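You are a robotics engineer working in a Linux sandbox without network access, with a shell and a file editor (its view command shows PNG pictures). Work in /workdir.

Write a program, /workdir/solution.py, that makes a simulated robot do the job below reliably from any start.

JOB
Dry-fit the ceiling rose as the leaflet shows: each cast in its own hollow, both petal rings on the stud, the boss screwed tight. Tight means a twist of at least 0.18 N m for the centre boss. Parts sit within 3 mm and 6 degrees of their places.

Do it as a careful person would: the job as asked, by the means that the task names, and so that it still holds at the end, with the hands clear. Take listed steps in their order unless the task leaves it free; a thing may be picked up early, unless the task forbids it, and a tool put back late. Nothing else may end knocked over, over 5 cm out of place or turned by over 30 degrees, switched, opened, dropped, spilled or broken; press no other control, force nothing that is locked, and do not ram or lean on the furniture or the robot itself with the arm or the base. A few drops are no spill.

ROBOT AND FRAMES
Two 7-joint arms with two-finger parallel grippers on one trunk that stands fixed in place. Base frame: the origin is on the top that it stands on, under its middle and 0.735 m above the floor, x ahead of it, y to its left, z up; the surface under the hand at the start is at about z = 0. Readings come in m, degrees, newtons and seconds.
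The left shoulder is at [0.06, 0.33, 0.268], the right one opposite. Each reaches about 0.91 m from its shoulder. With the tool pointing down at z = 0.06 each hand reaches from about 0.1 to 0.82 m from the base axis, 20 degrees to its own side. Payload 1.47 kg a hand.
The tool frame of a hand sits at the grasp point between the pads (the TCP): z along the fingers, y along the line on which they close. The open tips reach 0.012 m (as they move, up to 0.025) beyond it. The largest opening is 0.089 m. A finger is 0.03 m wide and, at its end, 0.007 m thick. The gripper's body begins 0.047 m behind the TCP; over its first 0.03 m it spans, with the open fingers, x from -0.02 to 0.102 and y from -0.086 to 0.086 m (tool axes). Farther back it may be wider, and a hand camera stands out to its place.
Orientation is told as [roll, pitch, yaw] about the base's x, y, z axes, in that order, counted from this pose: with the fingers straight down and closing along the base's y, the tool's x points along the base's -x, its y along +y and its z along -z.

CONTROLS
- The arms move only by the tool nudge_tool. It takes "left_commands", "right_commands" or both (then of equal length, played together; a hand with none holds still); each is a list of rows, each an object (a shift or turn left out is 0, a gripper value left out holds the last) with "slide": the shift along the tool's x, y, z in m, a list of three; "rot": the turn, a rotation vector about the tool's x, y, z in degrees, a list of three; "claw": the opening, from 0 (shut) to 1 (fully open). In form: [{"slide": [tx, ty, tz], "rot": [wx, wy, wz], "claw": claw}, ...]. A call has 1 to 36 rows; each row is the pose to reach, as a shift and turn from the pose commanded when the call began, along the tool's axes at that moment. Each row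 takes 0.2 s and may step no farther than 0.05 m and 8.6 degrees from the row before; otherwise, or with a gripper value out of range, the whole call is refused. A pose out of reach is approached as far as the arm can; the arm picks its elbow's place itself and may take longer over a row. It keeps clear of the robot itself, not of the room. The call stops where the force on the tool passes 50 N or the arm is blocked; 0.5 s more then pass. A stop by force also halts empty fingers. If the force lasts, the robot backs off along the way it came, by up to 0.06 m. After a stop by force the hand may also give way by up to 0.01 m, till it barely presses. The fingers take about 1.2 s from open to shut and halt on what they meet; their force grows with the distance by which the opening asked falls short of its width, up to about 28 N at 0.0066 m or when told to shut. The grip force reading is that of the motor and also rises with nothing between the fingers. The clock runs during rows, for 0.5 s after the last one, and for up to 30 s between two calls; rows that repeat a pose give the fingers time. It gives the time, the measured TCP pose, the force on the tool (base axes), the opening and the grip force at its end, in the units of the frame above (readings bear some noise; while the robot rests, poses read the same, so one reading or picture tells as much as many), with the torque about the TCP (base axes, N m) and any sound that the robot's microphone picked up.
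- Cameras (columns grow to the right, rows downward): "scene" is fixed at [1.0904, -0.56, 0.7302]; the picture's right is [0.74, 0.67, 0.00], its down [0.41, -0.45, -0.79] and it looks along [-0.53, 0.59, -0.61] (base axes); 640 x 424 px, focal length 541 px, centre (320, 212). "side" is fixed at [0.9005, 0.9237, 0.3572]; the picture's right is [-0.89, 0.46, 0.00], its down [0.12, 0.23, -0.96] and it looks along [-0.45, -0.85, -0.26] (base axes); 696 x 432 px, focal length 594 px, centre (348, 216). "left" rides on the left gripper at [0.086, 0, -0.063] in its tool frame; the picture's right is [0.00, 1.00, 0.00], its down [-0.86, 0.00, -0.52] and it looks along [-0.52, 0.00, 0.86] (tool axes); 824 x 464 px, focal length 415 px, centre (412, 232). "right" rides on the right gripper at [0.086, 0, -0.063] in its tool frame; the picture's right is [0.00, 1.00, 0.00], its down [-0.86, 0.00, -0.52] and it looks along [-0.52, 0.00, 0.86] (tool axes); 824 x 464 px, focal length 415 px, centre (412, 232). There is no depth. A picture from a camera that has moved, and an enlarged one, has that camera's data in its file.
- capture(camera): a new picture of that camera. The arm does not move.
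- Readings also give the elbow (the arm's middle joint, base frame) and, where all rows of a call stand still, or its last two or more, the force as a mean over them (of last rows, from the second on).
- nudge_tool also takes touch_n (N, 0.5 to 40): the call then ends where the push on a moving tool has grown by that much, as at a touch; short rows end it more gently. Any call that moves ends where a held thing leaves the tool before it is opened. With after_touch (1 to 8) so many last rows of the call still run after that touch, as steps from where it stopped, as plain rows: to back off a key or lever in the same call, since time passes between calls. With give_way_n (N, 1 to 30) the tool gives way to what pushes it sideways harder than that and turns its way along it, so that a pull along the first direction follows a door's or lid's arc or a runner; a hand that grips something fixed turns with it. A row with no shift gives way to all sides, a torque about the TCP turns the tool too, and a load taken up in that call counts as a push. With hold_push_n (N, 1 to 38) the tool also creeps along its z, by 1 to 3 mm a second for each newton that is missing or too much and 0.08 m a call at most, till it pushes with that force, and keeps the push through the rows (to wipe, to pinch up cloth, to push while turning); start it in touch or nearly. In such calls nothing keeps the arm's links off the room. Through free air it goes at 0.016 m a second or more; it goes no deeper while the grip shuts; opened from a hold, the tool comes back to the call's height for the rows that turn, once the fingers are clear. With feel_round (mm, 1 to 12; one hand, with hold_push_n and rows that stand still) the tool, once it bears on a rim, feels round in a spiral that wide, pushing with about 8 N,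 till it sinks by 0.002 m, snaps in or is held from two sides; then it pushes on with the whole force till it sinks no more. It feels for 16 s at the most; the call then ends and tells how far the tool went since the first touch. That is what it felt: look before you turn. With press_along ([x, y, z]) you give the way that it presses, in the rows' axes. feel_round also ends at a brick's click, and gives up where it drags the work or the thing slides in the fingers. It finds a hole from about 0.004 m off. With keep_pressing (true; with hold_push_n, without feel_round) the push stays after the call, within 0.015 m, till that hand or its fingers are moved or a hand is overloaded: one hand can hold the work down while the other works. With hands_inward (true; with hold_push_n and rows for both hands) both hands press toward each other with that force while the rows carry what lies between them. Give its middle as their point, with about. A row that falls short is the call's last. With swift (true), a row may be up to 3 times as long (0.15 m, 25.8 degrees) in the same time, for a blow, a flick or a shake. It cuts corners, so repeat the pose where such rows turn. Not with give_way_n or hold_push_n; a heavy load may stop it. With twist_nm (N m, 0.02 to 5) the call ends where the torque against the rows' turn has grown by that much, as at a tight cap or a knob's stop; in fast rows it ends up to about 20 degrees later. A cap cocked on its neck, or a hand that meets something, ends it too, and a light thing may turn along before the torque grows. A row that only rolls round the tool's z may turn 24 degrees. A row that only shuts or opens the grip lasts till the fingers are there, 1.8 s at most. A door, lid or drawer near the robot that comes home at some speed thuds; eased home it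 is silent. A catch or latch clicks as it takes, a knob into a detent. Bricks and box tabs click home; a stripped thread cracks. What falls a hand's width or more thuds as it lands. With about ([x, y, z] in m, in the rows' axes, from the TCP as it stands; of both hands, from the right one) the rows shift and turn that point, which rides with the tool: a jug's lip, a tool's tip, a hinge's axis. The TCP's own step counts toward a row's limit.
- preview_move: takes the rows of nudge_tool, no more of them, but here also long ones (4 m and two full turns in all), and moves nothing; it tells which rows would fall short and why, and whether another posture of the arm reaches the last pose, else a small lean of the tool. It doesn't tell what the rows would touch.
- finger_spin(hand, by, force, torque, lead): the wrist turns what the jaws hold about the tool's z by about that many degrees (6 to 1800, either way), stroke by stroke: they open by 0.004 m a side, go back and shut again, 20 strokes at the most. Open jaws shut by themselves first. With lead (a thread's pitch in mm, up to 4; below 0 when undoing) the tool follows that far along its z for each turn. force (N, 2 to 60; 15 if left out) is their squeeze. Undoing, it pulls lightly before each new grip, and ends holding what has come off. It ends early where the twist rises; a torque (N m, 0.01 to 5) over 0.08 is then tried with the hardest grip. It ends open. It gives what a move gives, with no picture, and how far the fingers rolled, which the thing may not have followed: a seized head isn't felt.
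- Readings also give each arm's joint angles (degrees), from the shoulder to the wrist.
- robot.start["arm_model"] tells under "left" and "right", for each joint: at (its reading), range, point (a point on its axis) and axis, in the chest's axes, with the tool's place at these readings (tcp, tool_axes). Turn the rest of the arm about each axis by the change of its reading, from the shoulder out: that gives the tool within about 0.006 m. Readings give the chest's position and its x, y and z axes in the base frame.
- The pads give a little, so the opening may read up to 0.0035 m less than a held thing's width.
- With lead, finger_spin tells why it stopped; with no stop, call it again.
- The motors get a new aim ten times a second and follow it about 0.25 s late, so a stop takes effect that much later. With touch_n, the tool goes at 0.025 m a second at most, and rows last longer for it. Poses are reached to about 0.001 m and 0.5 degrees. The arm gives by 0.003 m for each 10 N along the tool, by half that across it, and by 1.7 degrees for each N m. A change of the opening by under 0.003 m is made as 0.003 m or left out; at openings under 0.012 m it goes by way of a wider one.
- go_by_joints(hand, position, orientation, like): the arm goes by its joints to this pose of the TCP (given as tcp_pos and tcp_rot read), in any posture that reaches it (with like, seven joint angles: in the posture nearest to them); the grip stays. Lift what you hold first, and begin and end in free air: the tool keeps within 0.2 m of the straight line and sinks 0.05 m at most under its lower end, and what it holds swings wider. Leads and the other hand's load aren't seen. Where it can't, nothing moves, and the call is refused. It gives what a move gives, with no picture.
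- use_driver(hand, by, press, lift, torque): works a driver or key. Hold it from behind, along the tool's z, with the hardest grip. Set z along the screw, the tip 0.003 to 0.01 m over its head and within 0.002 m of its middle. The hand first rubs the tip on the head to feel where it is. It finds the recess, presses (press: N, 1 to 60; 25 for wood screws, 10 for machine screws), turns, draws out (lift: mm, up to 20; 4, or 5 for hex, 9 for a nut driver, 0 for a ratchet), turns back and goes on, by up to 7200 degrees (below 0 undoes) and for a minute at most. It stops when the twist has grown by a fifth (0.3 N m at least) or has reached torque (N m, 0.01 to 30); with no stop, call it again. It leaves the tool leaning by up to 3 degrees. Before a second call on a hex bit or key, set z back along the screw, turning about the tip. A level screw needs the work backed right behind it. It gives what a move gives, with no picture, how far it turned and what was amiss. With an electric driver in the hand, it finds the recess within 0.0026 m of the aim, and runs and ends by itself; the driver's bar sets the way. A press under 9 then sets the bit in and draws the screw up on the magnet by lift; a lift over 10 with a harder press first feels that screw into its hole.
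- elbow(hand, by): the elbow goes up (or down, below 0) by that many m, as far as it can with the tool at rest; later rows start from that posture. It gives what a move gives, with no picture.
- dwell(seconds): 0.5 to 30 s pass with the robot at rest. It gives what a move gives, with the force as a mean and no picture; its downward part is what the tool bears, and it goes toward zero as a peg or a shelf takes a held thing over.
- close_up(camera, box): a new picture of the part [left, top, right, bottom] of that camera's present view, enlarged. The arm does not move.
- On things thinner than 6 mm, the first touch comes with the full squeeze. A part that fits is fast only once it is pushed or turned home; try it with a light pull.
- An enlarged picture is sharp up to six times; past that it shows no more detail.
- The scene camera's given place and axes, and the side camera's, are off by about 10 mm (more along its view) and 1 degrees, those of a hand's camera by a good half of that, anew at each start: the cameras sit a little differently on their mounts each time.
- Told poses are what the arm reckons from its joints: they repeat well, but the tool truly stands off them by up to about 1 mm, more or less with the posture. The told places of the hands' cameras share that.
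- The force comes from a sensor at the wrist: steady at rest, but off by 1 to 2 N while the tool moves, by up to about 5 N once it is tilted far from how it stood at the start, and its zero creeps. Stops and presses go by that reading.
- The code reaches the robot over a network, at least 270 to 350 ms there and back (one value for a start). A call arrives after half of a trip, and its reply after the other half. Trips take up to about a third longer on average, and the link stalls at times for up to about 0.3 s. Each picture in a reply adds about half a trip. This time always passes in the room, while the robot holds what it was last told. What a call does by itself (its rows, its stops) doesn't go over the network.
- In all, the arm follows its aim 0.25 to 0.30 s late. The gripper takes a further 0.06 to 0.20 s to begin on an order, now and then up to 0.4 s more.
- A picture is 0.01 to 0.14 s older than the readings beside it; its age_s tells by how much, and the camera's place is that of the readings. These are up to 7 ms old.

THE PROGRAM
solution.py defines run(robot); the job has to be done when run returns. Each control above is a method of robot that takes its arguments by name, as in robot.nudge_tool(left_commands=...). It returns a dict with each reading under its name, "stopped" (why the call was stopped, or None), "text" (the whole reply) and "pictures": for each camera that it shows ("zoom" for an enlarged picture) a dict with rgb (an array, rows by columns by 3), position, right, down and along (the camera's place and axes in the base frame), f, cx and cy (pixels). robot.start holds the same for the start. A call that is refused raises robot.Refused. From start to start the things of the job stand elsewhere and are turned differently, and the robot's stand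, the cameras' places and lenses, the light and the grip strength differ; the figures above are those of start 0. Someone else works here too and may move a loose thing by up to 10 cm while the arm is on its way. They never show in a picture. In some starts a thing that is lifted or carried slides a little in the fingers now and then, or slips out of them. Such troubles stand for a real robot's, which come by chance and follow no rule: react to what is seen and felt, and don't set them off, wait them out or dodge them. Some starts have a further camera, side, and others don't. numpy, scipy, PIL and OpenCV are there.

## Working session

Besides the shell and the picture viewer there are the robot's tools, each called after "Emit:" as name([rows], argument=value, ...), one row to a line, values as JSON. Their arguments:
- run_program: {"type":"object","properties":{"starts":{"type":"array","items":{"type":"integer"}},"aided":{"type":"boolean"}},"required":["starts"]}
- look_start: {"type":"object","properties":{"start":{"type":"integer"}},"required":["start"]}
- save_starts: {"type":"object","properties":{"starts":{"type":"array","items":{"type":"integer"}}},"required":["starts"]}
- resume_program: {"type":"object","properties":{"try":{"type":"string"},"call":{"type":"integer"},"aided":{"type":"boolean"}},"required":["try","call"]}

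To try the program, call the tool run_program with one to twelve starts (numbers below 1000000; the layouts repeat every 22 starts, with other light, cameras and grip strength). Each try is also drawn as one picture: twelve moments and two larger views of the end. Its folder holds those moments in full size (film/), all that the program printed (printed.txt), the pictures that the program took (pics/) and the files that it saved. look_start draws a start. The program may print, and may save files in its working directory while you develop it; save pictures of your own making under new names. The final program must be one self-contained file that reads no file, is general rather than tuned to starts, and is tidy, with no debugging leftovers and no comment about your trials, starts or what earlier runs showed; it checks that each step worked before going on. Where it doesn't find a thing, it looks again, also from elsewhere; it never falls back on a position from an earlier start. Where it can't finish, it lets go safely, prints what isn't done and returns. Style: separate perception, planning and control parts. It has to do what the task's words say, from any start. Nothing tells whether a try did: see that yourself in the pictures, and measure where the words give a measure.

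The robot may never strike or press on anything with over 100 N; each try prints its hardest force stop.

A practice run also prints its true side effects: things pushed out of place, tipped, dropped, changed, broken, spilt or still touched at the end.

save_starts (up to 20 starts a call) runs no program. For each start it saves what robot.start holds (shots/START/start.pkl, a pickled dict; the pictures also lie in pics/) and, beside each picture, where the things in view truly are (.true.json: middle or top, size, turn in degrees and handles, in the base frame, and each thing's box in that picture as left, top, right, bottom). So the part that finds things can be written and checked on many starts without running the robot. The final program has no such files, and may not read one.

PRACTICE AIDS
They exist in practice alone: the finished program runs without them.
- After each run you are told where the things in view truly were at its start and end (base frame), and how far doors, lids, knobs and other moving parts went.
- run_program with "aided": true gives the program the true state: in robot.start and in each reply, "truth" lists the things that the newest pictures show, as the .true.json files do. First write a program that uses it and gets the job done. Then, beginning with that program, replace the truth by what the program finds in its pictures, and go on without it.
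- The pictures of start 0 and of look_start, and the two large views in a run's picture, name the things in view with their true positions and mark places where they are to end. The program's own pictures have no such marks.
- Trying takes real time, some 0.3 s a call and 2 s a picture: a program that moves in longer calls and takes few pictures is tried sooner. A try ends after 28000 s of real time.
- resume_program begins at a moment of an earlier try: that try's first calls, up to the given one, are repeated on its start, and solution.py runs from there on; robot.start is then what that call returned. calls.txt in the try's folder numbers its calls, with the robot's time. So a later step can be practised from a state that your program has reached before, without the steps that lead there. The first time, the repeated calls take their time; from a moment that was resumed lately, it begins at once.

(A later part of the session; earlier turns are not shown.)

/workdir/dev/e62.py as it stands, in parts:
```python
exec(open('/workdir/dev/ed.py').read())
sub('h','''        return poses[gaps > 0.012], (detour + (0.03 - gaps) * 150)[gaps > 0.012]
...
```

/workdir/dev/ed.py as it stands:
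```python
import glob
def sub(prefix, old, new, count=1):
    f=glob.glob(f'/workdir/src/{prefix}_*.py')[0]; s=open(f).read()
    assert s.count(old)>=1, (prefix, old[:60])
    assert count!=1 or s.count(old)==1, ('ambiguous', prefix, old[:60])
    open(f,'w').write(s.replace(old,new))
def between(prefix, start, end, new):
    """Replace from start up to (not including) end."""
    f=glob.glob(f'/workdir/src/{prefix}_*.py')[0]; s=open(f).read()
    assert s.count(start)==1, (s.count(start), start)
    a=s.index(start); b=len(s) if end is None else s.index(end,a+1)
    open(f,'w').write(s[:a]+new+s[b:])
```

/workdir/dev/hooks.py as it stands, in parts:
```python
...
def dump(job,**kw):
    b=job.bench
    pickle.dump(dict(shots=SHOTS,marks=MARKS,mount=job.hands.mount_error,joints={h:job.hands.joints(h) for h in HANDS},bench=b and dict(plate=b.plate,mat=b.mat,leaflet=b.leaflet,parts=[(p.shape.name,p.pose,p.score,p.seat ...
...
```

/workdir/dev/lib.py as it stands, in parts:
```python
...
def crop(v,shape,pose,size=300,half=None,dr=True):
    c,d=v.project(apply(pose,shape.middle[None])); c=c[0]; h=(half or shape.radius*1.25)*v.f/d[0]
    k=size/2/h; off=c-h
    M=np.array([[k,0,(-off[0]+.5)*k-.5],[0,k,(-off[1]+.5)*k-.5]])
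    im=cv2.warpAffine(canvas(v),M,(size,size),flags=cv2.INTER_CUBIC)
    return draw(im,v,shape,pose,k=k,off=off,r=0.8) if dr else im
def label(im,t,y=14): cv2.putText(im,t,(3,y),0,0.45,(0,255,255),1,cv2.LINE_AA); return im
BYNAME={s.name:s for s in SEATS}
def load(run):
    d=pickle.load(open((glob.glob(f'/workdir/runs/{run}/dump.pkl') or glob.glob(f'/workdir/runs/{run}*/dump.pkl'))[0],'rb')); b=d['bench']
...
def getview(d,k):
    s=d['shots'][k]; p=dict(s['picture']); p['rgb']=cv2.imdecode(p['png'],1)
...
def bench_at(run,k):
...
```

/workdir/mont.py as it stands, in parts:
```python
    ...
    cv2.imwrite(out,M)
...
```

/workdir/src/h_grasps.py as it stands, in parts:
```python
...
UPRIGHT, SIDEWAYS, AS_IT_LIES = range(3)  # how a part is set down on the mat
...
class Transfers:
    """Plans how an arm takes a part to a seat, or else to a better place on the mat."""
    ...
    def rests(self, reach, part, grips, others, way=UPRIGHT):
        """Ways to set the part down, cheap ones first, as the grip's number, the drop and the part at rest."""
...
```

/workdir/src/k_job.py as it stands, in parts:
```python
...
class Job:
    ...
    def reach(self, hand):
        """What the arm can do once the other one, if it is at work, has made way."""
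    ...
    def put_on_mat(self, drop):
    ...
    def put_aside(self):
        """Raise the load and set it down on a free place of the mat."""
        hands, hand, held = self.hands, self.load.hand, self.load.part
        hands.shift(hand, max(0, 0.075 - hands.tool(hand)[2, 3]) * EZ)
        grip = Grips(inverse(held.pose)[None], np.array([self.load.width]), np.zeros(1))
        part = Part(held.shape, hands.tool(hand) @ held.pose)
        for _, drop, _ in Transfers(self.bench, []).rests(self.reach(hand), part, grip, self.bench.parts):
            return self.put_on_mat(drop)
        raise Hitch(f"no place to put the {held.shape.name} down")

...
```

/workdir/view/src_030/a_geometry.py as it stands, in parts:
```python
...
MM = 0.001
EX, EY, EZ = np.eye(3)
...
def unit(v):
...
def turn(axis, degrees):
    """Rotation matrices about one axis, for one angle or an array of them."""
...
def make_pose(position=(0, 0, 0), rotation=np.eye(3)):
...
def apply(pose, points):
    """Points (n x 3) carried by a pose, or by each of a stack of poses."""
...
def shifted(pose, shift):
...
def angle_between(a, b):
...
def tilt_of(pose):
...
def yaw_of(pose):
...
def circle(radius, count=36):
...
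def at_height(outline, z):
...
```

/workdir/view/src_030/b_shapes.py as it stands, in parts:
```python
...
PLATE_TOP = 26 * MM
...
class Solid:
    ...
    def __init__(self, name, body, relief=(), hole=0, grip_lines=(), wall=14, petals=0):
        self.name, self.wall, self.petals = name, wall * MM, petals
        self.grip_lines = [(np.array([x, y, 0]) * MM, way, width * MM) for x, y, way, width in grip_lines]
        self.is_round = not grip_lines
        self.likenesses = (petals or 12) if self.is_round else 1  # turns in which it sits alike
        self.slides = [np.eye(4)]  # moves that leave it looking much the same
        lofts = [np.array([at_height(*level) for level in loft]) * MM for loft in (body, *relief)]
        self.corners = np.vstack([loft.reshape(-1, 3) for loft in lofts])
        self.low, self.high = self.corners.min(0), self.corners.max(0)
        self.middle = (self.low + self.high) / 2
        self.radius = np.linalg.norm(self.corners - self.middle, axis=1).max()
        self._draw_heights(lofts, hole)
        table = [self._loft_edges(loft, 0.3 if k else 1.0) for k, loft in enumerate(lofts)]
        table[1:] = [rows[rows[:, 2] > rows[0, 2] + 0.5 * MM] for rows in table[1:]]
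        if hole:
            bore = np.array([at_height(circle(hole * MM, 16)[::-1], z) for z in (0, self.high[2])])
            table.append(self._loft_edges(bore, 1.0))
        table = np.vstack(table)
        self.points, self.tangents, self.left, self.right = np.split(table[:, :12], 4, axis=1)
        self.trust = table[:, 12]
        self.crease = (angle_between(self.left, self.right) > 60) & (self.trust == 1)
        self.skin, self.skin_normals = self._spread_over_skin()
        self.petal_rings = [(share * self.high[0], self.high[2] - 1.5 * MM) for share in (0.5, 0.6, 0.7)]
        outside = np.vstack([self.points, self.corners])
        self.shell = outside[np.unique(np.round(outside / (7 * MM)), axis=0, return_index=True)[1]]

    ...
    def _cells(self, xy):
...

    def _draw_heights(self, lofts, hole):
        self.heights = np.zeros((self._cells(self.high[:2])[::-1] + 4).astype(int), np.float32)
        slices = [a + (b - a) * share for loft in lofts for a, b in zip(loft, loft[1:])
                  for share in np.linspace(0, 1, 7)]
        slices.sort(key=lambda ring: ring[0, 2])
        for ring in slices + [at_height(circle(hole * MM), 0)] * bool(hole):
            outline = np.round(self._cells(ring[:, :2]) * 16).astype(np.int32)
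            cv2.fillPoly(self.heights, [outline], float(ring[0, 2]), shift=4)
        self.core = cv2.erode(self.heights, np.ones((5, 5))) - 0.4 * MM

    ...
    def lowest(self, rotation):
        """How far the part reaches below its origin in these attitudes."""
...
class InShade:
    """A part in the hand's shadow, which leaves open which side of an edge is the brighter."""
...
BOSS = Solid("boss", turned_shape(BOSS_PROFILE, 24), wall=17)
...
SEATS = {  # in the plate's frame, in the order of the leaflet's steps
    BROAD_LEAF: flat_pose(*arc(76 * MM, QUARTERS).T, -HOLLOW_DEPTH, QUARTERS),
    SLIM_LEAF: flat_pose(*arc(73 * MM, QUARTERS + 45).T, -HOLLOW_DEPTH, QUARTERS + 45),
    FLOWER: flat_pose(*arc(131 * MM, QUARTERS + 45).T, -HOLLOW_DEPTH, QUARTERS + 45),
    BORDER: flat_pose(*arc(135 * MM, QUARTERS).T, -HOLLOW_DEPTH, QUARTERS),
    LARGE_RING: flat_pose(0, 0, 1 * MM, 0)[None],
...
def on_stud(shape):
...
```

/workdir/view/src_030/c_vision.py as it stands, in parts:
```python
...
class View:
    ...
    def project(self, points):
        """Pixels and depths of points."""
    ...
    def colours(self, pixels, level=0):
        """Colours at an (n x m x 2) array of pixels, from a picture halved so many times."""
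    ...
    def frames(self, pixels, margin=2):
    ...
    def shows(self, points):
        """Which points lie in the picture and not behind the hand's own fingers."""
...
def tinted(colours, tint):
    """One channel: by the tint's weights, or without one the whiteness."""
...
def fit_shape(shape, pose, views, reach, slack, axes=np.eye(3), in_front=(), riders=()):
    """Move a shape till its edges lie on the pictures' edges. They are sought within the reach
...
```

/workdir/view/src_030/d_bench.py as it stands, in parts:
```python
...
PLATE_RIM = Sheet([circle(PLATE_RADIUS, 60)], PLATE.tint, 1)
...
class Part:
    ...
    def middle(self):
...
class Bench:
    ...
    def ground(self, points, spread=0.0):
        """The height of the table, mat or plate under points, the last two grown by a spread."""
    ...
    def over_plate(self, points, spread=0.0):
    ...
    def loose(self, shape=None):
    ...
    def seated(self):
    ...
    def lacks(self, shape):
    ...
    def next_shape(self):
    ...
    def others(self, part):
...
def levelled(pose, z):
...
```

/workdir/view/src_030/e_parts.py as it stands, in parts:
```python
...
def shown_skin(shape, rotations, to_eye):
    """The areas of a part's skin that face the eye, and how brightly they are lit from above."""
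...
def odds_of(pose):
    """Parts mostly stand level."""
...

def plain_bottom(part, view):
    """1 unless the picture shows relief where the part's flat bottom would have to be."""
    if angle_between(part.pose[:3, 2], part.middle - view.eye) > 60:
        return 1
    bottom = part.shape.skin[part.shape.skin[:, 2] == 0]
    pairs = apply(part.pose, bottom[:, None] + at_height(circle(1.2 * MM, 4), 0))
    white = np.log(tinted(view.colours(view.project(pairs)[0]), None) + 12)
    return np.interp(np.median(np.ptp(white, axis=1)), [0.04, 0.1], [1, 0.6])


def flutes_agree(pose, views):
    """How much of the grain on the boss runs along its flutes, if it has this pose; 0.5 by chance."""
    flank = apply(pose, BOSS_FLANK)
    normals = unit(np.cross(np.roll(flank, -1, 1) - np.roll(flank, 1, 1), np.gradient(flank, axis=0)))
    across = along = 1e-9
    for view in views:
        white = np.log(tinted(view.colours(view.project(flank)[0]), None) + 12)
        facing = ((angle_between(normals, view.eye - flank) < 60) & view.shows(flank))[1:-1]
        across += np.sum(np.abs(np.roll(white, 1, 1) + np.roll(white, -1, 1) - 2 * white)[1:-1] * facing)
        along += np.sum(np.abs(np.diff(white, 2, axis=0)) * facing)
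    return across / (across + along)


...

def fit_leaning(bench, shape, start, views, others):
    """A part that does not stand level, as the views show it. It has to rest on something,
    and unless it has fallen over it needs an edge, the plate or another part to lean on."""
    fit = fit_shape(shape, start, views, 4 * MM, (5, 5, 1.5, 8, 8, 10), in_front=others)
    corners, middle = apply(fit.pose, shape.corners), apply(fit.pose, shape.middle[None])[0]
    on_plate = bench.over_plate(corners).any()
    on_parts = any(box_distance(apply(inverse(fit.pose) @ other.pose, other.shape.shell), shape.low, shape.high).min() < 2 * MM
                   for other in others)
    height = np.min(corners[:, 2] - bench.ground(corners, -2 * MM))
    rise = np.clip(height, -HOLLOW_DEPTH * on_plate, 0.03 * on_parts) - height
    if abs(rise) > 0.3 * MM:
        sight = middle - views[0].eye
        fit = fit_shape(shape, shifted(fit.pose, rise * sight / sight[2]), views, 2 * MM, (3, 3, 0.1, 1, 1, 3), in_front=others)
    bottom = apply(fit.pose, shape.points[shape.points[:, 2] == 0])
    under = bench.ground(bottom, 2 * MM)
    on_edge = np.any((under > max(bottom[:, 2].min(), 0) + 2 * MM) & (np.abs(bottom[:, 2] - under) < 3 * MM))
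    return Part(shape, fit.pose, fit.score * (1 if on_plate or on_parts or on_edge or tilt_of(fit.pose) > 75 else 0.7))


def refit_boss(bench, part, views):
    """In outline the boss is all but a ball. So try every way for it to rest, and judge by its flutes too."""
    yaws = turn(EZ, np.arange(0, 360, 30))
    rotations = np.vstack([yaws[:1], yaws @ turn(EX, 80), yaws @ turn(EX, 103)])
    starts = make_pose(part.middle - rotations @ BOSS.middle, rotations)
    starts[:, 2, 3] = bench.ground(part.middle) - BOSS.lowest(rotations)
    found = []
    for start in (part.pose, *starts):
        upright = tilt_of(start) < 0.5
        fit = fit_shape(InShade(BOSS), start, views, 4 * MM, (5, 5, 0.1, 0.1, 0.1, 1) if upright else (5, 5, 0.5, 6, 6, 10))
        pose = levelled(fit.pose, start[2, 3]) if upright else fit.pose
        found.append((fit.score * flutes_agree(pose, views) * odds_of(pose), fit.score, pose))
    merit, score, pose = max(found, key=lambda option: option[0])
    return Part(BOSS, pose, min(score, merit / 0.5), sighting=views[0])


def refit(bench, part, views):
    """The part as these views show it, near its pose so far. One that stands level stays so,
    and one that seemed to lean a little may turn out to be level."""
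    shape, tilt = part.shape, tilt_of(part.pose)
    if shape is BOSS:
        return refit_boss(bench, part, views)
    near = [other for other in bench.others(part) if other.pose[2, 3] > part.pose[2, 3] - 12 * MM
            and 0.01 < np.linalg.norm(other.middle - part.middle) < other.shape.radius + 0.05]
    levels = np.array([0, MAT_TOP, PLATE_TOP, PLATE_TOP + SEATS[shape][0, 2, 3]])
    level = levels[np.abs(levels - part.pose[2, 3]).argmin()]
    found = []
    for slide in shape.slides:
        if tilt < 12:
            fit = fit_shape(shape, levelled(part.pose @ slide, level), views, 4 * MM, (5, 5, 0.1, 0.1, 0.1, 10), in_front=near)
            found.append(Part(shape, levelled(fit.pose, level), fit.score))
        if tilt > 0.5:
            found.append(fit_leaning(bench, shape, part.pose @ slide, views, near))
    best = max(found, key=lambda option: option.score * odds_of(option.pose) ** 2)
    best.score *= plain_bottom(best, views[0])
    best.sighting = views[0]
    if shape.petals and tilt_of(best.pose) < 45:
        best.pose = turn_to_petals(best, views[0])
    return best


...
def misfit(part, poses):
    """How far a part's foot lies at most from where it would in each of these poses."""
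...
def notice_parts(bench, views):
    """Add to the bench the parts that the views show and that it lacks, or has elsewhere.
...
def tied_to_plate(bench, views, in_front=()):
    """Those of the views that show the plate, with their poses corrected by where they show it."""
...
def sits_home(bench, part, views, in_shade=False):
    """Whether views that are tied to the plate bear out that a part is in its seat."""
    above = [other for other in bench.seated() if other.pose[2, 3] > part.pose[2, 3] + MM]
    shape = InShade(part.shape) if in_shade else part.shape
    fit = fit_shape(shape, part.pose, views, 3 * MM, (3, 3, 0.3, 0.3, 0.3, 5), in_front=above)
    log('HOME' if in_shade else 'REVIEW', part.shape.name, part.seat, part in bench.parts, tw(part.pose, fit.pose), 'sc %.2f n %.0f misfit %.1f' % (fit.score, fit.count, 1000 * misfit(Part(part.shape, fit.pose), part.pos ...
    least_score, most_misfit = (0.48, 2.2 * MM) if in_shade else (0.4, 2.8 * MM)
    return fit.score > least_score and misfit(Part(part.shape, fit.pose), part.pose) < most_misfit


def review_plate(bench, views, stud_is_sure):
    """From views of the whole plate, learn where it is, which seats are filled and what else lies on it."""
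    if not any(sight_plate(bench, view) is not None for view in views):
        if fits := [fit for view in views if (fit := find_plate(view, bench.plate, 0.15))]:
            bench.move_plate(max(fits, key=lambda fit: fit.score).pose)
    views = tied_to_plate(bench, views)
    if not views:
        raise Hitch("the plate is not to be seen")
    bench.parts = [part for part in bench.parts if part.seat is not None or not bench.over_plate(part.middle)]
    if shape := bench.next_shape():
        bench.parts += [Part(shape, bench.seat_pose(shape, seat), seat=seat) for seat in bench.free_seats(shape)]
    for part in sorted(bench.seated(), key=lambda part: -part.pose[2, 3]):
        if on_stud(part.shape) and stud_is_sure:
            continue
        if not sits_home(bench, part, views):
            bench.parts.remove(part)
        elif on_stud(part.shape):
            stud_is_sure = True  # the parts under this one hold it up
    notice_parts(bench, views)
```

```bash
cd /workdir; cat > dev/e63.py <<'E'
exec(open('/workdir/dev/ed.py').read())
sub('k','''        for _, drop, _ in Transfers(self.bench, []).rests(self.reach(hand), part, grip, self.bench.parts):
            return self.put_on_mat(drop)
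''','''        for way in (UPRIGHT, AS_IT_LIES):
            for _, drop, _ in Transfers(self.bench, []).rests(self.reach(hand), part, grip, self.bench.parts, way):
                return self.put_on_mat(drop)
''')
sub('b','''        self._draw_heights(lofts, hole)
''','''        self.slices = [a + (b - a) * share for loft in lofts for a, b in zip(loft, loft[1:])
                       for share in np.linspace(0, 1, 7)]
        self.slices.sort(key=lambda ring: ring[0, 2])
        self._draw_heights(hole)
''')
between('b','    def _draw_heights','            outline = np.round(self._cells','''    def _draw_heights(self, hole):
        self.heights = np.zeros((self._cells(self.high[:2])[::-1] + 4).astype(int), np.float32)
        for ring in self.slices + [at_height(circle(hole * MM), 0)] * bool(hole):
''')
sub('e','''def fit_leaning(bench, shape, start, views, others):''','''def fit_leaning(bench, shape, start, views, others, in_front):''')
sub('e','''(5, 5, 1.5, 8, 8, 10), in_front=others)''','''(5, 5, 1.5, 8, 8, 10), in_front=in_front)''')
sub('e','''(3, 3, 0.1, 1, 1, 3), in_front=others)''','''(3, 3, 0.1, 1, 1, 3), in_front=in_front)''')
sub('e','''    near = [other for other in bench.others(part) if other.pose[2, 3] > part.pose[2, 3] - 12 * MM
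            and 0.01 < np.linalg.norm(other.middle - part.middle) < other.shape.radius + 0.05]
''','''    around = [other for other in bench.others(part)
              if 0.01 < np.linalg.norm(other.middle - part.middle) < other.shape.radius + 0.05]
    near = [other for other in around if other.pose[2, 3] > part.pose[2, 3] - 12 * MM]
''')
sub('e','part.pose @ slide, views, near))','part.pose @ slide, views, around, near))')
sub('e','''    rotations = np.vstack([yaws[:1], yaws @ turn(EX, 80), yaws @ turn(EX, 103)])
    starts = make_pose(part.middle - rotations @ BOSS.middle, rotations)
    starts[:, 2, 3] = bench.ground(part.middle) - BOSS.lowest(rotations)
    found = []
    for start in (part.pose, *starts):
        upright = tilt_of(start) < 0.5
        fit = fit_shape(InShade(BOSS), start, views, 4 * MM, (5, 5, 0.1, 0.1, 0.1, 1) if upright else (5, 5, 0.5, 6, 6, 10))
        pose = levelled(fit.pose, start[2, 3]) if upright else fit.pose
''','''    propped = bench.over_plate(part.middle)
    rolls = (25, 55, 85, 115, 145) if propped else (80, 103)
    rotations = np.vstack([yaws[:1]] + [yaws @ turn(EX, roll) for roll in rolls])
    starts = make_pose(part.middle - rotations @ BOSS.middle, rotations)
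    grounded = slice(1 if propped else None)
    starts[grounded, 2, 3] = bench.ground(part.middle) - BOSS.lowest(rotations[grounded])
    found = []
    for start in (part.pose, *starts):
        upright = tilt_of(start) < 0.5
        slack = (5, 5, 0.1, 0.1, 0.1, 1) if upright else (5, 5, 1.5 if propped else 0.5, 6, 6, 10)
        fit = fit_shape(InShade(BOSS), start, views, 4 * MM, slack)
        pose = levelled(fit.pose, start[2, 3]) if upright else fit.pose
''')
sub('e','''def review_plate(''','''def surplus_white(bench, view):
    """For each pixel: 1 where it is white though no known part is there, 0 where one is, and -1 where it is not white."""
    plaster, plate = (np.median(view.colours(view.project(points[view.shows(points)])[0][None])[0], 0) for points in (
        np.array([part.middle for part in bench.seated()]), apply(bench.plate, 0.97 * PLATE_RIM.points)))
    here, plaster_warmth, plate_warmth = (np.log((colour[..., 0] + 12) / (colour[..., 2] + 12))
                                          for colour in (view.levels[0], plaster, plate))
    white = (np.abs(here - plaster_warmth) < 0.4 * (plaster_warmth - plate_warmth))
    white &= tinted(view.levels[0], None) > 0.55 * plaster.min()
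    known = np.zeros(white.shape, np.uint8)
    for part in bench.parts:
        for ring in part.shape.slices if view.frames(view.project(part.middle)[0], -100) else ():
            cv2.fillPoly(known, [np.round(view.project(apply(part.pose, ring))[0]).astype(np.int32)], 1)
    return np.where(white, 1.0 - cv2.dilate(known, np.ones((3, 3))), -1).astype(np.float32)


def skyline(bench, cell=2 * MM, half=0.26):
    """A function that tells the height of the ground and the seated parts under points round the plate."""
    corner, count = bench.plate[:3, 3] - half, int(2 * half / cell)
    heights = bench.ground(corner + cell * np.moveaxis(np.indices((count, count, 1)), 0, -1)[:, :, 0]).astype(np.float32)
    for ring in sorted((apply(part.pose, ring) for part in bench.seated() for ring in part.shape.slices), key=lambda ring: ring[0, 2]):
        cv2.fillPoly(heights, [np.round((ring - corner)[:, 1::-1] / cell).astype(np.int32)], max(ring[0, 2], PLATE_TOP))
    return lambda points: heights[tuple(np.moveaxis(np.round((points - corner)[..., :2] / cell).astype(int).clip(0, count - 1), -1, 0))]


def find_stray(bench, shape, views):
    """A part that lies among or on the seated ones, whose white runs into theirs; or None. Of many
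    poses at random, those are bred on that lie low, on the surplus white and on nothing but white."""
    random, height_under, count = np.random.default_rng(0), skyline(bench), 3000
    maps = [surplus_white(bench, view) for view in views]

    def evidence(points):
        for view, surplus in zip(views, maps):
            yield view, cv2.remap(surplus, view.project(points)[0].astype(np.float32), None, cv2.INTER_LINEAR)

    seeds = apply(bench.plate, random.uniform((-0.17, -0.17, 0), (0.17, 0.17, 0.03), (100, 1000, 3)))
    seeds = seeds[(np.mean([values for _, values in evidence(seeds)], 0) > 0.6) & bench.over_plate(seeds, 0.015)]
    log('STRAY seeds', len(seeds))
    if len(seeds) < 10:
        return None
    rolls = random.choice([0, 0, 90, -90, 180], count) + random.normal(0, 15, count)
    rotations = turn(EZ, random.uniform(0, 360, count)) @ turn(EX, rolls)
    middles = random.choice(seeds, count) - (rotations @ (random.choice(shape.skin, count) - shape.middle)[..., None])[..., 0]
    for spread in (1, 0.8, 0.6, 0.5, 0.4, 0.3, 0.2, 0):
        poses = make_pose(middles - rotations @ shape.middle, rotations)
        skin = apply(poses, shape.skin)
        rise = np.max(height_under(skin) - skin[..., 2], 1)[:, None] * EZ
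        merit = -10 * (middles + rise)[:, 2] + 0.4 * odds_of(poses)
        for view, values in evidence(skin + rise[:, None]):
            areas, light = shown_skin(shape, rotations, unit(view.eye - np.median(seeds, 0)))
            merit += np.sum(areas * np.where(values > 0, values, 2 * light * values), 1) / areas.sum(1) / len(views)
        best = np.argsort(-merit)[:count // 10]
        guesses = shifted(poses, rise)[best]
        middles = np.repeat((middles + rise)[best], 10, 0) + random.normal(0, spread * 4 * MM, (count, 3))
        jolts = Rotation.from_rotvec(random.normal(0, spread * 4 * MM / shape.radius, (count, 3)))
        rotations = jolts.as_matrix() @ np.repeat(rotations[best], 10, 0)
    log('STRAY merit', merit.max())
    found = []
    while len(guesses) and len(found) < (1 if shape is BOSS else 6):
        found.append(refit(bench, Part(shape, guesses[0]), views))
        log('STRAY guess', Part(shape, guesses[0]).middle, '%.0f' % tilt_of(guesses[0]), found[-1].middle, 'tilt %.0f yaw %.0f sc %.2f' % (tilt_of(found[-1].pose), yaw_of(found[-1].pose), found[-1].score))
        guesses = guesses[misfit(Part(shape, guesses[0]), guesses) > 5 * MM]
    return max(found, key=lambda part: part.score)


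def review_plate(''')
sub('e','''            stud_is_sure = True  # the parts under this one hold it up
    notice_parts(bench, views)
''','''            stud_is_sure = True  # the parts under this one hold it up
    notice_parts(bench, views)
    if bench.seated() and (shape := bench.next_shape()):
        doubtful = [part for part in bench.loose() if bench.over_plate(part.middle) and part.score < 0.6]
        sure = replace(bench, parts=[part for part in bench.parts if part not in doubtful])
        stray = sure.lacks(shape) and find_stray(sure, shape, views)
        if stray and stray.score > max([0.42] + [part.score for part in doubtful]):
            bench.parts = sure.parts + [stray]
''')
E
python dev/e63.py; cat > dev/t58.py <<'E'
exec(open('/workdir/dev/lib.py').read())
import re
_log=log
def log(*a):
    if 'STRAY' in a[0] and V: _log(*a)
V=len(sys.argv)>2
ims=[]
for f in sorted(glob.glob(f'/workdir/runs/{sys.argv[1]}/log.txt')):
    run=f.split('/')[-2]; d=load(run); L=open(f).read().split('\n')
    for i,l in enumerate(L):
        if 'CHAOS' not in l or float(l.split()[-1])>.16: continue
        shape=[s for s in SEATS if s.name in l][0]
        k=[int(x.split()[-1]) for x in L[i:] if 'CHECK' in x][0]; B=bench_at(run,k)
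        ids=[int(x.split()[-2]) for x in L[i:] if ' view ' in x][:3]
        views=tied_to_plate(B,[getview(d,j) for j in ids])
        had=[p for p in B.loose() if B.over_plate(p.middle,.01)]
        B.parts=[p for p in B.parts if p not in had]
        if not B.seated() or not views: continue
        T=[t for j in ids for t in d['shots'][j]['truth'] if t['name'].startswith(shape.name) and min(np.linalg.norm(p.middle-t['centre']) for p in B.parts)>.006 and B.over_plate(np.array(t['centre']),.03)]
        t0=time.time(); s=find_stray(B,shape,views)
        print(run,k,shape.name,'true',T and (T[0]['centre'],T[0]['tilt'],T[0]['yaw']),'had',[round(float(p.score),2) for p in had],'found',s and (s.middle.round(3).tolist(),round(tilt_of(s.pose)),round(yaw_of(s.pose)),round(float(s.score),2)),'%.0fs'%(time.time()-t0))
        if s: ims.append(label(crop(views[0],shape,s.pose,220,half=max(.045,shape.radius*1.2)),f'{run[-2:]} {k} {s.score:.2f}'))
ims+=[0*ims[0]]*(-len(ims)%6); cv2.imwrite('view/t58.png',np.vstack([np.hstack(ims[k:k+6]) for k in range(0,len(ims),6)]))
E
python dev/t58.py '030*'
```

```text
030_start23 138 broad leaf true ([0.589, 0.054, 0.037], 0, -148.0) had [0.67] found ([0.591, 0.057, 0.036], 8, -150, 0.5) 2s
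030_start23 154 broad leaf true ([0.566, 0.01, 0.037], 0, -121.0) had [0.8] found ([0.292, -0.069, 0.022], 40, -80, 0.26) 2s
030_start23 276 slim leaf true ([0.432, -0.129, 0.037], 0, -133.0) had [0.76] found ([0.433, -0.129, 0.036], 0, -133, 0.82) 2s
030_start23 292 slim leaf true ([0.432, -0.121, 0.036], 36, -147.0) had [0.46] found ([0.431, -0.118, 0.035], 111, -148, 0.56) 2s
030_start23 375 slim leaf true ([0.519, -0.191, 0.034], 26, -166.0) had [0.65] found ([0.521, -0.191, 0.036], 99, 7, 0.24) 1s
030_start23 445 flower true ([0.598, -0.153, 0.037], 0, -69.0) had [0.83] found ([0.598, -0.154, 0.036], 2, -129, 0.89) 1s
030_start23 461 flower true ([0.578, -0.149, 0.034], 154, 170.0) had [0.83] found ([0.579, -0.15, 0.037], 25, -167, 0.92) 1s
030_start23 667 boss true [] had [] found ([0.512, -0.026, 0.044], 100, 92, 0.72) 3s
030_start25 114 broad leaf true ([0.518, -0.037, 0.043], 16, -109.0) had [0.76] found ([0.515, -0.038, 0.045], 98, -108, 0.35) 2s
030_start25 144 slim leaf true [] had [] found ([0.293, 0.004, 0.023], 39, 152, 0.27) 1s
030_start26 105 broad leaf true [] had [] found ([0.491, -0.236, 0.036], 0, -90, 0.67) 2s
030_start29 89 broad leaf true ([0.522, -0.08, 0.037], 0, -109.0) had [0.75] found ([0.522, -0.081, 0.036], 0, -109, 0.76) 2s
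030_start29 106 broad leaf true ([0.502, -0.121, 0.037], 9, -142.0) had [0.73] found ([0.502, -0.122, 0.037], 8, -142, 0.86) 2s
030_start29 122 broad leaf true ([0.493, -0.144, 0.036], 9, -79.0) had [0.79] found ([0.493, -0.144, 0.036], 0, -80, 0.71) 2s
030_start29 138 broad leaf true ([0.493, -0.146, 0.036], 8, -79.0) had [0.77] found ([0.493, -0.148, 0.036], 0, -80, 0.6) 2s
030_start29 154 broad leaf true ([0.493, -0.153, 0.038], 9, -75.0) had [0.73] found ([0.493, -0.154, 0.038], 9, -76, 0.89) 2s
030_start29 226 slim leaf true ([0.559, 0.008, 0.037], 0, 39.0) had [0.8] found ([0.559, 0.007, 0.036], 0, 39, 0.82) 2s
030_start29 392 beaded border true ([0.532, -0.025, 0.037], 180, -68.0) had [] found ([0.533, -0.026, 0.036], 179, -69, 0.79) 4s
030_start29 440 beaded border true ([0.615, -0.06, 0.031], 180, -1.0) had [0.84] found ([0.615, -0.061, 0.036], 0, -1, 0.85) 3s
030_start32 90 broad leaf true ([0.384, -0.06, 0.037], 0, -179.0) had [0.68] found ([0.384, -0.059, 0.037], 3, -180, 0.74) 2s
030_start32 130 broad leaf true ([0.434, -0.028, 0.037], 0, 179.0) had [0.71] found ([0.435, -0.028, 0.038], 6, 179, 0.78) 2s
030_start32 172 broad leaf true ([0.489, -0.143, 0.035], 8, -103.0) had [0.77] found ([0.487, -0.143, 0.036], 6, -103, 0.83) 2s
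```

View /workdir/view/t58.png

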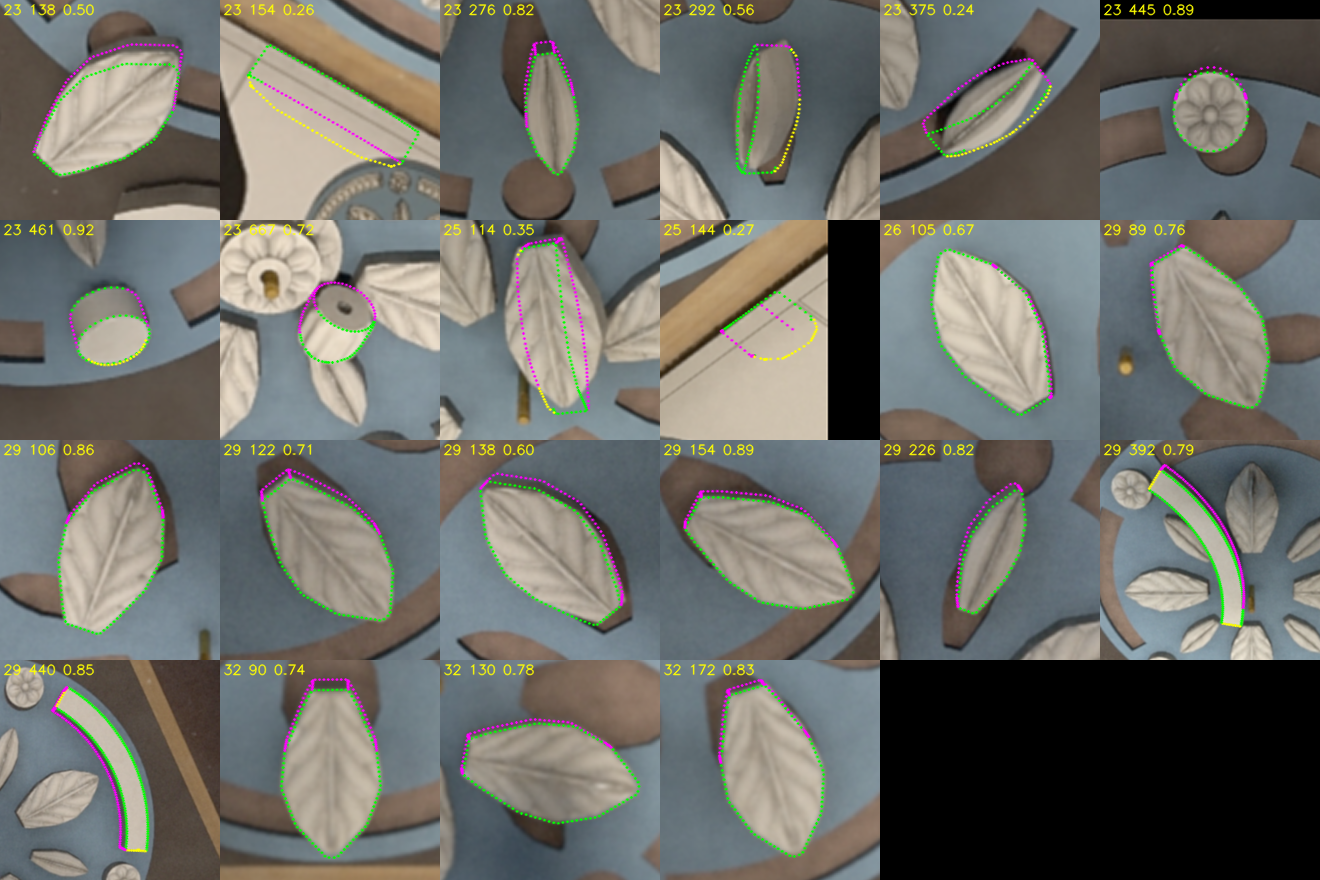

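```bash
cd /workdir; cat > dev/t59.py <<'E'
exec(open('/workdir/dev/lib.py').read())
def log(*a): pass
def grain(part,view):
    shape=part.shape; up=angle_between(part.pose[:3,2],view.eye-part.middle)
    face=shape.skin[shape.skin[:,2]==0]
    cells=np.round(shape._cells(face[:,:2])).astype(int); inner=cv2.erode(shape.heights,np.ones((11,11)))[cells[:,1],cells[:,0]]>0
    face=face[inner]
    if up<90: face=at_height(face[:,:2],shape.heights[cells[inner,1],cells[inner,0]])
    pairs=apply(part.pose,face[:,None]+at_height(circle(1.2*MM,4),0))
    w=np.log(tinted(view.colours(view.project(pairs)[0]),None)+12); p=np.ptp(w,axis=1)
    return up,np.median(p),np.percentile(p,80),1000*np.linalg.norm(view.eye-part.middle)/view.f
rows={}
for f in sorted(glob.glob('/workdir/runs/0[23][069]_*/dump.pkl')):
    run=f.split('/')[-2]
    if not run.startswith(('026','029','030')): continue
    d=load(run); B=d['B']
    for k,name,pose,plate in d['marks']:
        if plate is not None or name=='boss': continue
        s=d['shots'][k]; p=Part(BYNAME[name],pose)
        if np.linalg.norm(s['tool'][:3,3]-p.middle)<.05: continue
        T=[t for t in s.get('truth') or [] if np.linalg.norm(p.middle-t['centre'])<.008]
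        if not T: continue
        flipped=abs(T[0]['tilt']-tilt_of(pose))>90; g=grain(p,getview(d,k))
        if g[0]<55 or g[0]>125: rows.setdefault((name,'top' if (g[0]<90)!=flipped else 'bottom','close'),[]).append(g[1:]+(run,))
    # far views: last review
    if len(B.seated())==19:
        for k in range(len(d['shots'])-3,len(d['shots'])):
            v=getview(d,k)
            for p in B.seated():
                if not on_stud(p.shape) and v.shows(apply(p.pose,p.shape.shell)).all():
                    g=grain(p,v)
                    if g[0]<50: rows.setdefault((p.shape.name,'top','far'),[]).append(g[1:]+(run,))
d=load('030_start23'); L=open('/workdir/runs/030_start23/log.txt').read().split('\n')
for key,r in sorted(rows.items()):
    a=np.array([x[:3] for x in r]); print(key,len(r),'med',np.percentile(a[:,0],[0,5,50,100]).round(3),'p80',np.percentile(a[:,1],[0,5,50,100]).round(3),'mm/px %.2f'%a[:,2].mean())
E
python dev/t59.py
```

```text
('beaded border', 'bottom', 'close') 2 med [0.045 0.045 0.045 0.046] p80 [0.062 0.063 0.067 0.072] mm/px 0.45
('beaded border', 'top', 'close') 93 med [0.121 0.152 0.191 0.275] p80 [0.267 0.284 0.354 0.629] mm/px 0.43
('beaded border', 'top', 'far') 42 med [0.065 0.127 0.159 0.204] p80 [0.152 0.217 0.269 0.358] mm/px 0.76
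('broad leaf', 'bottom', 'close') 5 med [0.012 0.013 0.016 0.02 ] p80 [0.02  0.02  0.027 0.033] mm/px 0.40
('broad leaf', 'top', 'close') 124 med [0.11  0.131 0.183 0.269] p80 [0.208 0.233 0.337 0.426] mm/px 0.42
('broad leaf', 'top', 'far') 96 med [0.055 0.079 0.109 0.153] p80 [0.113 0.131 0.195 0.328] mm/px 0.68
('flower', 'bottom', 'close') 2 med [0.012 0.012 0.013 0.014] p80 [0.023 0.023 0.024 0.024] mm/px 0.44
('flower', 'top', 'close') 92 med [0.161 0.179 0.254 0.467] p80 [0.252 0.289 0.382 0.845] mm/px 0.43
('flower', 'top', 'far') 134 med [0.095 0.114 0.165 0.222] p80 [0.143 0.187 0.25  0.358] mm/px 0.72
('slim leaf', 'bottom', 'close') 3 med [0.013 0.014 0.025 0.041] p80 [0.027 0.027 0.035 0.068] mm/px 0.42
('slim leaf', 'top', 'close') 110 med [0.031 0.151 0.311 0.489] p80 [0.054 0.303 0.491 0.886] mm/px 0.43
('slim leaf', 'top', 'far') 155 med [0.128 0.144 0.202 0.361] p80 [0.182 0.217 0.348 0.595] mm/px 0.66
```

```bash
cd /workdir; cat > dev/e64.py <<'E'
exec(open('/workdir/dev/ed.py').read())
between('e','def plain_bottom','def flutes_agree','''def face_agrees(part, views):
    """1, or less if the pictures show relief where the part's flat bottom would be, or none on its top."""
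    bottom = part.shape.skin[part.shape.skin[:, 2] == 0]
    upright = part.pose[2, 2] > 0
    face = apply(part.pose, (part.shape.skin[:len(bottom)] if upright else bottom)[:, None] + at_height(circle(1.2 * MM, 4), 0))
    grain = []
    for view in views:
        if angle_between(part.pose[:3, 2] * (1 if upright else -1), view.eye - part.middle) < 55:
            white = np.log(tinted(view.colours(view.project(face)[0]), None) + 12)
            grain.extend(np.ptp(white, axis=1)[view.shows(face[:, 0])])
    if len(grain) < 20:
        return 1
    return np.interp(np.median(grain), *(([0.03, 0.06], [0.55, 1]) if upright else ([0.04, 0.1], [1, 0.6])))


''')
sub('e','plain_bottom(best, views[0])','face_agrees(best, views)')
sub('e','''    return fit.score > least_score and misfit''','''    score = fit.score * (1 if in_shade else face_agrees(part, views) ** 2)
    return score > least_score and misfit''')
between('e','def find_stray','def review_plate','''def breed_poses(shape, roll, seeds, merit_of, height_under):
    """Poses that rest on what is under them, bred for merit from random ones that touch a seed; the best first."""
    random, count = np.random.default_rng(0), 1500
    rotations = turn(EZ, random.uniform(0, 360, count)) @ turn(EX, random.normal(roll, 12, count))
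    anchors = rotations @ (random.choice(shape.skin, count) - shape.middle)[..., None]
    middles = random.choice(seeds, count) - anchors[..., 0]
    for spread in np.array([4, 3, 2.5, 2, 1.5, 1, 0.7, 0]) * MM:
        poses = make_pose(middles - rotations @ shape.middle, rotations)
        skin = apply(poses, shape.skin)
        poses[:, 2, 3] += np.max(height_under(skin) - skin[..., 2], 1)
        poses = poses[np.argsort(-merit_of(poses))[:count // 10]]
        middles = np.repeat(apply(poses, shape.middle[None])[:, 0], 10, 0) + random.normal(0, spread, (count, 3))
        jolts = Rotation.from_rotvec(random.normal(0, spread / shape.radius, (count, 3)))
        rotations = jolts.as_matrix() @ np.repeat(poses[:, :3, :3], 10, 0)
    return poses


def find_stray(bench, shape, views):
    """A part that lies among or on the seated ones, so that its white runs into theirs; or None."""
    surpluses, height_under = [surplus_white(bench, view) for view in views], skyline(bench)

    def evidence(points):
        return [cv2.remap(surplus, view.project(points)[0].astype(np.float32), None, cv2.INTER_LINEAR)
                for view, surplus in zip(views, surpluses)]

    def merit_of(poses):
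        """A part lies low, on the surplus white, and with its lit side on nothing but white."""
        middles = apply(poses, shape.middle[None])[:, 0]
        merit = bench.over_plate(middles, 0.015) - 10 * middles[:, 2]
        for view, values in zip(views, evidence(apply(poses, shape.skin))):
            areas, light = shown_skin(shape, poses[:, :3, :3], unit(view.eye - np.median(seeds, 0)))
            merit += np.average(np.where(values > 0, values, 2 * light * values), 1, areas) / len(views)
        return merit

    seeds = apply(bench.plate, np.random.default_rng(0).uniform((-0.17, -0.17, 0), (0.17, 0.17, 0.03), (100, 1000, 3)))
    seeds = seeds[(np.min(evidence(seeds), 0) > -0.5) & (np.max(evidence(seeds), 0) > 0.5) & bench.over_plate(seeds, 0.015)]
    log('STRAY seeds', len(seeds))
    found = []
    for roll in () if len(seeds) < 10 else [90] if shape is BOSS else [0, 30, -30, 90, -90, 180]:
        guesses = breed_poses(shape, roll, seeds, merit_of, height_under)
        rival = guesses[misfit(Part(shape, guesses[0]), guesses) > 5 * MM][:1]
        for guess in (guesses[0], *rival):
            found.append(refit(bench, Part(shape, guess), views))
            log('STRAY guess', Part(shape, guess).middle, '%.0f %.2f' % (tilt_of(guess), merit_of(guess[None])[0]), found[-1].middle, 'tilt %.0f yaw %.0f sc %.2f' % (tilt_of(found[-1].pose), yaw_of(found[-1].pose), found[-1].score))
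    return max(found, key=lambda part: part.score * odds_of(part.pose), default=None)


''')
E
python dev/e64.py; python dev/t58.py '030*' | cut -c5-
```

```text
start23 138 broad leaf true ([0.589, 0.054, 0.037], 0, -148.0) had [0.67] found ([0.59, 0.054, 0.036], 1, -148, 0.82) 5s
start23 154 broad leaf true ([0.566, 0.01, 0.037], 0, -121.0) had [0.8] found ([0.567, 0.01, 0.036], 0, -121, 0.82) 5s
start23 276 slim leaf true ([0.432, -0.129, 0.037], 0, -133.0) had [0.76] found ([0.433, -0.129, 0.036], 0, -133, 0.82) 5s
start23 292 slim leaf true ([0.432, -0.121, 0.036], 36, -147.0) had [0.46] found ([0.433, -0.121, 0.037], 36, -148, 0.8) 5s
start23 375 slim leaf true ([0.519, -0.191, 0.034], 26, -166.0) had [0.65] found ([0.521, -0.191, 0.035], 25, -167, 0.83) 4s
start23 445 flower true ([0.598, -0.153, 0.037], 0, -69.0) had [0.83] found ([0.598, -0.154, 0.036], 2, 171, 0.89) 3s
start23 461 flower true ([0.578, -0.149, 0.034], 154, 170.0) had [0.83] found ([0.579, -0.15, 0.037], 24, 129, 0.51) 3s
start23 667 boss true [] had [] found ([0.512, -0.026, 0.044], 101, 93, 0.71) 4s
start25 114 broad leaf true ([0.518, -0.037, 0.043], 16, -109.0) had [0.76] found ([0.517, -0.038, 0.043], 13, -109, 0.86) 5s
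start25 144 slim leaf true [] had [] found ([0.312, -0.026, 0.025], 87, 96, 0.29) 3s
start26 105 broad leaf true [] had [] found ([0.491, -0.236, 0.036], 0, -90, 0.67) 4s
start29 89 broad leaf true ([0.522, -0.08, 0.037], 0, -109.0) had [0.75] found ([0.522, -0.081, 0.036], 0, -109, 0.76) 4s
start29 106 broad leaf true ([0.502, -0.121, 0.037], 9, -142.0) had [0.73] found ([0.502, -0.122, 0.037], 8, -142, 0.86) 5s
start29 122 broad leaf true ([0.493, -0.144, 0.036], 9, -79.0) had [0.79] found ([0.493, -0.144, 0.036], 9, -79, 0.87) 5s
start29 138 broad leaf true ([0.493, -0.146, 0.036], 8, -79.0) had [0.77] found ([0.493, -0.146, 0.036], 7, -79, 0.86) 5s
start29 154 broad leaf true ([0.493, -0.153, 0.038], 9, -75.0) had [0.73] found ([0.493, -0.154, 0.038], 9, -76, 0.89) 5s
start29 226 slim leaf true ([0.559, 0.008, 0.037], 0, 39.0) had [0.8] found ([0.559, 0.007, 0.036], 0, 39, 0.82) 4s
start29 392 beaded border true ([0.532, -0.025, 0.037], 180, -68.0) had [] found ([0.533, -0.026, 0.036], 178, -69, 0.79) 10s
start29 440 beaded border true ([0.615, -0.06, 0.031], 180, -1.0) had [0.84] found ([0.616, -0.061, 0.031], 175, -1, 0.86) 9s
start32 90 broad leaf true ([0.384, -0.06, 0.037], 0, -179.0) had [0.68] found ([0.384, -0.059, 0.037], 3, -180, 0.74) 5s
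start32 130 broad leaf true ([0.434, -0.028, 0.037], 0, 179.0) had [0.71] found ([0.435, -0.028, 0.038], 6, 180, 0.79) 5s
start32 172 broad leaf true ([0.489, -0.143, 0.035], 8, -103.0) had [0.77] found ([0.487, -0.143, 0.036], 6, -103, 0.83) 4s
```

```bash
cd /workdir; ./lg 030_start26 'plate fit\|HOVER\|BETWEEN\|TRUE\|SEEN' 140 | sed -n '1,/SEARCH broad leaf 2/p' | tail -32; python dev/t58.py '030_start23' v | grep -B12 ' 461 ' | cut -c1-150
```

```text
[ 171] CHECK 45
[ 171] PLAN broad leaf [0.4912 0.0653 0.019 ] tilt 0 sc 0.79 right tilts 0 0 seat 1 open 0.058
[ 185] PLAN broad leaf [0.4905 0.0648 0.019 ] tilt 0 sc 0.76 right tilts 0 0 seat 1 open 0.058
[ 199] DOWN short -0.3 lateral [ 0.2035 -0.7131]
[ 201] HOME broad leaf 1 False [ 0.7 -0.5  0.2  0.1 -0.1 -0.3] sc 0.77 n 92 misfit 1.1
[ 201] CHECK 60
[ 202] PLAN broad leaf [0.491  0.1401 0.019 ] tilt 0 sc 0.77 left tilts 0 0 seat 2 open 0.058
[ 207] PLAN broad leaf [0.4906 0.1397 0.019 ] tilt 0 sc 0.76 left tilts 0 0 seat 2 open 0.058
[ 221] DOWN short -0.4 lateral [0.1719 0.4243]
[ 224] HOME broad leaf 2 False [ 0.1 -0.3  0.2 -0.   0.1 -0. ] sc 0.74 n 88 misfit 0.4
[ 224] CHECK 75
[ 224] PLAN broad leaf [0.6008 0.1403 0.019 ] tilt 0 sc 0.76 left tilts 0 0 seat 3 open 0.058
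[ 227] PLAN broad leaf [0.6004 0.1401 0.019 ] tilt 0 sc 0.72 left tilts 0 0 seat 3 open 0.058
[ 241] DOWN short 0.1 lateral [-0.27    0.5116]
[ 245] HOME broad leaf 3 False [ 0.5 -0.3  0.1 -0.1  0.1  0.9] sc 0.75 n 90 misfit 1.2
[ 245] CHECK 89
[ 245] PLAN broad leaf [0.6008 0.0653 0.019 ] tilt 0 sc 0.74 left tilts 0 0 seat 0 open 0.058
[ 249] PLAN broad leaf [0.6003 0.065  0.019 ] tilt 0 sc 0.76 left tilts 0 0 seat 0 open 0.058
[ 257] CHAOS drop broad leaf [ 0.603  -0.0612  0.084 ] r 0.150
[ 257] HITCH the broad leaf slipped out of the fingers
[ 264] REVIEW broad leaf 1 True [ 0.6 -0.4  0.3  0.   0.1 -0.4] sc 0.91 n 275 misfit 1.0
[ 264] REVIEW broad leaf 2 True [-0.2 -0.4  0.3 -0.2  0.3  0.2] sc 0.90 n 276 misfit 0.7
[ 264] REVIEW broad leaf 3 True [ 0.6 -0.5  0.3 -0.4  0.   0.1] sc 0.91 n 274 misfit 1.1
[ 264] REVIEW broad leaf 0 True [-1.1  0.6 -0.1 -0.  -0.   2.5] sc 0.07 n 37 misfit 2.6
[ 265] CHECK 105
[ 266] SEARCH broad leaf 1
[ 276] REVIEW broad leaf 1 True [ 0.7 -0.2  0.3  0.4 -0.2 -0.6] sc 0.90 n 273 misfit 1.2
[ 276] REVIEW broad leaf 2 True [-0.1 -0.3  0.3  0.1  0.1  0.3] sc 0.91 n 270 misfit 0.7
[ 276] REVIEW broad leaf 3 True [ 0.6 -0.6  0.1 -0.2 -0.2  0.2] sc 0.90 n 267 misfit 1.0
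[ 276] REVIEW broad leaf 0 True [-1.4  0.7 -0.   0.   0.   1.9] sc 0.07 n 40 misfit 2.5
[ 278] CHECK 115
[ 278] SEARCH broad leaf 2
   STRAY seeds 539
   STRAY guess [ 0.5785 -0.1491  0.0379] 10 1.44 [ 0.5793 -0.1501  0.0374] tilt 24 yaw -111 sc 0.50
   STRAY guess [ 0.5788 -0.1496  0.0369] 6 1.42 [ 0.5793 -0.1501  0.0373] tilt 24 yaw 129 sc 0.51
   STRAY guess [ 0.5783 -0.1491  0.041 ] 95 1.41 [ 0.578  -0.1489  0.0397] tilt 94 yaw 40 sc 0.46
   STRAY guess [ 0.578  -0.1492  0.0383] 12 1.43 [ 0.5793 -0.1501  0.0374] tilt 25 yaw -111 sc 0.51
   STRAY guess [ 0.5789 -0.1492  0.041 ] 91 1.42 [ 0.5781 -0.1488  0.0397] tilt 94 yaw -131 sc 0.46
   STRAY guess [ 0.5783 -0.1474  0.0407] 102 1.43 [ 0.578  -0.1495  0.0402] tilt 111 yaw 138 sc 0.46
   STRAY guess [ 0.5787 -0.1487  0.041 ] 96 1.42 [ 0.578  -0.1487  0.0397] tilt 95 yaw 44 sc 0.43
   STRAY guess [ 0.5778 -0.1474  0.0406] 107 1.43 [ 0.5777 -0.1495  0.0403] tilt 112 yaw -28 sc 0.45
   STRAY guess [ 0.578  -0.1485  0.041 ] 95 1.41 [ 0.578  -0.1488  0.0398] tilt 94 yaw -140 sc 0.46
   STRAY guess [ 0.5781 -0.1477  0.0409] 104 1.42 [ 0.5779 -0.1495  0.0404] tilt 111 yaw -10 sc 0.47
   STRAY guess [ 0.5767 -0.1484  0.0406] 112 1.40 [ 0.5783 -0.1505  0.0406] tilt 116 yaw -138 sc 0.36
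030_start23 461 flower true ([0.578, -0.149, 0.034], 154, 170.0) had [0.83] found ([0.579, -0.15, 0.037], 24, 129, 0.51) 3s
```

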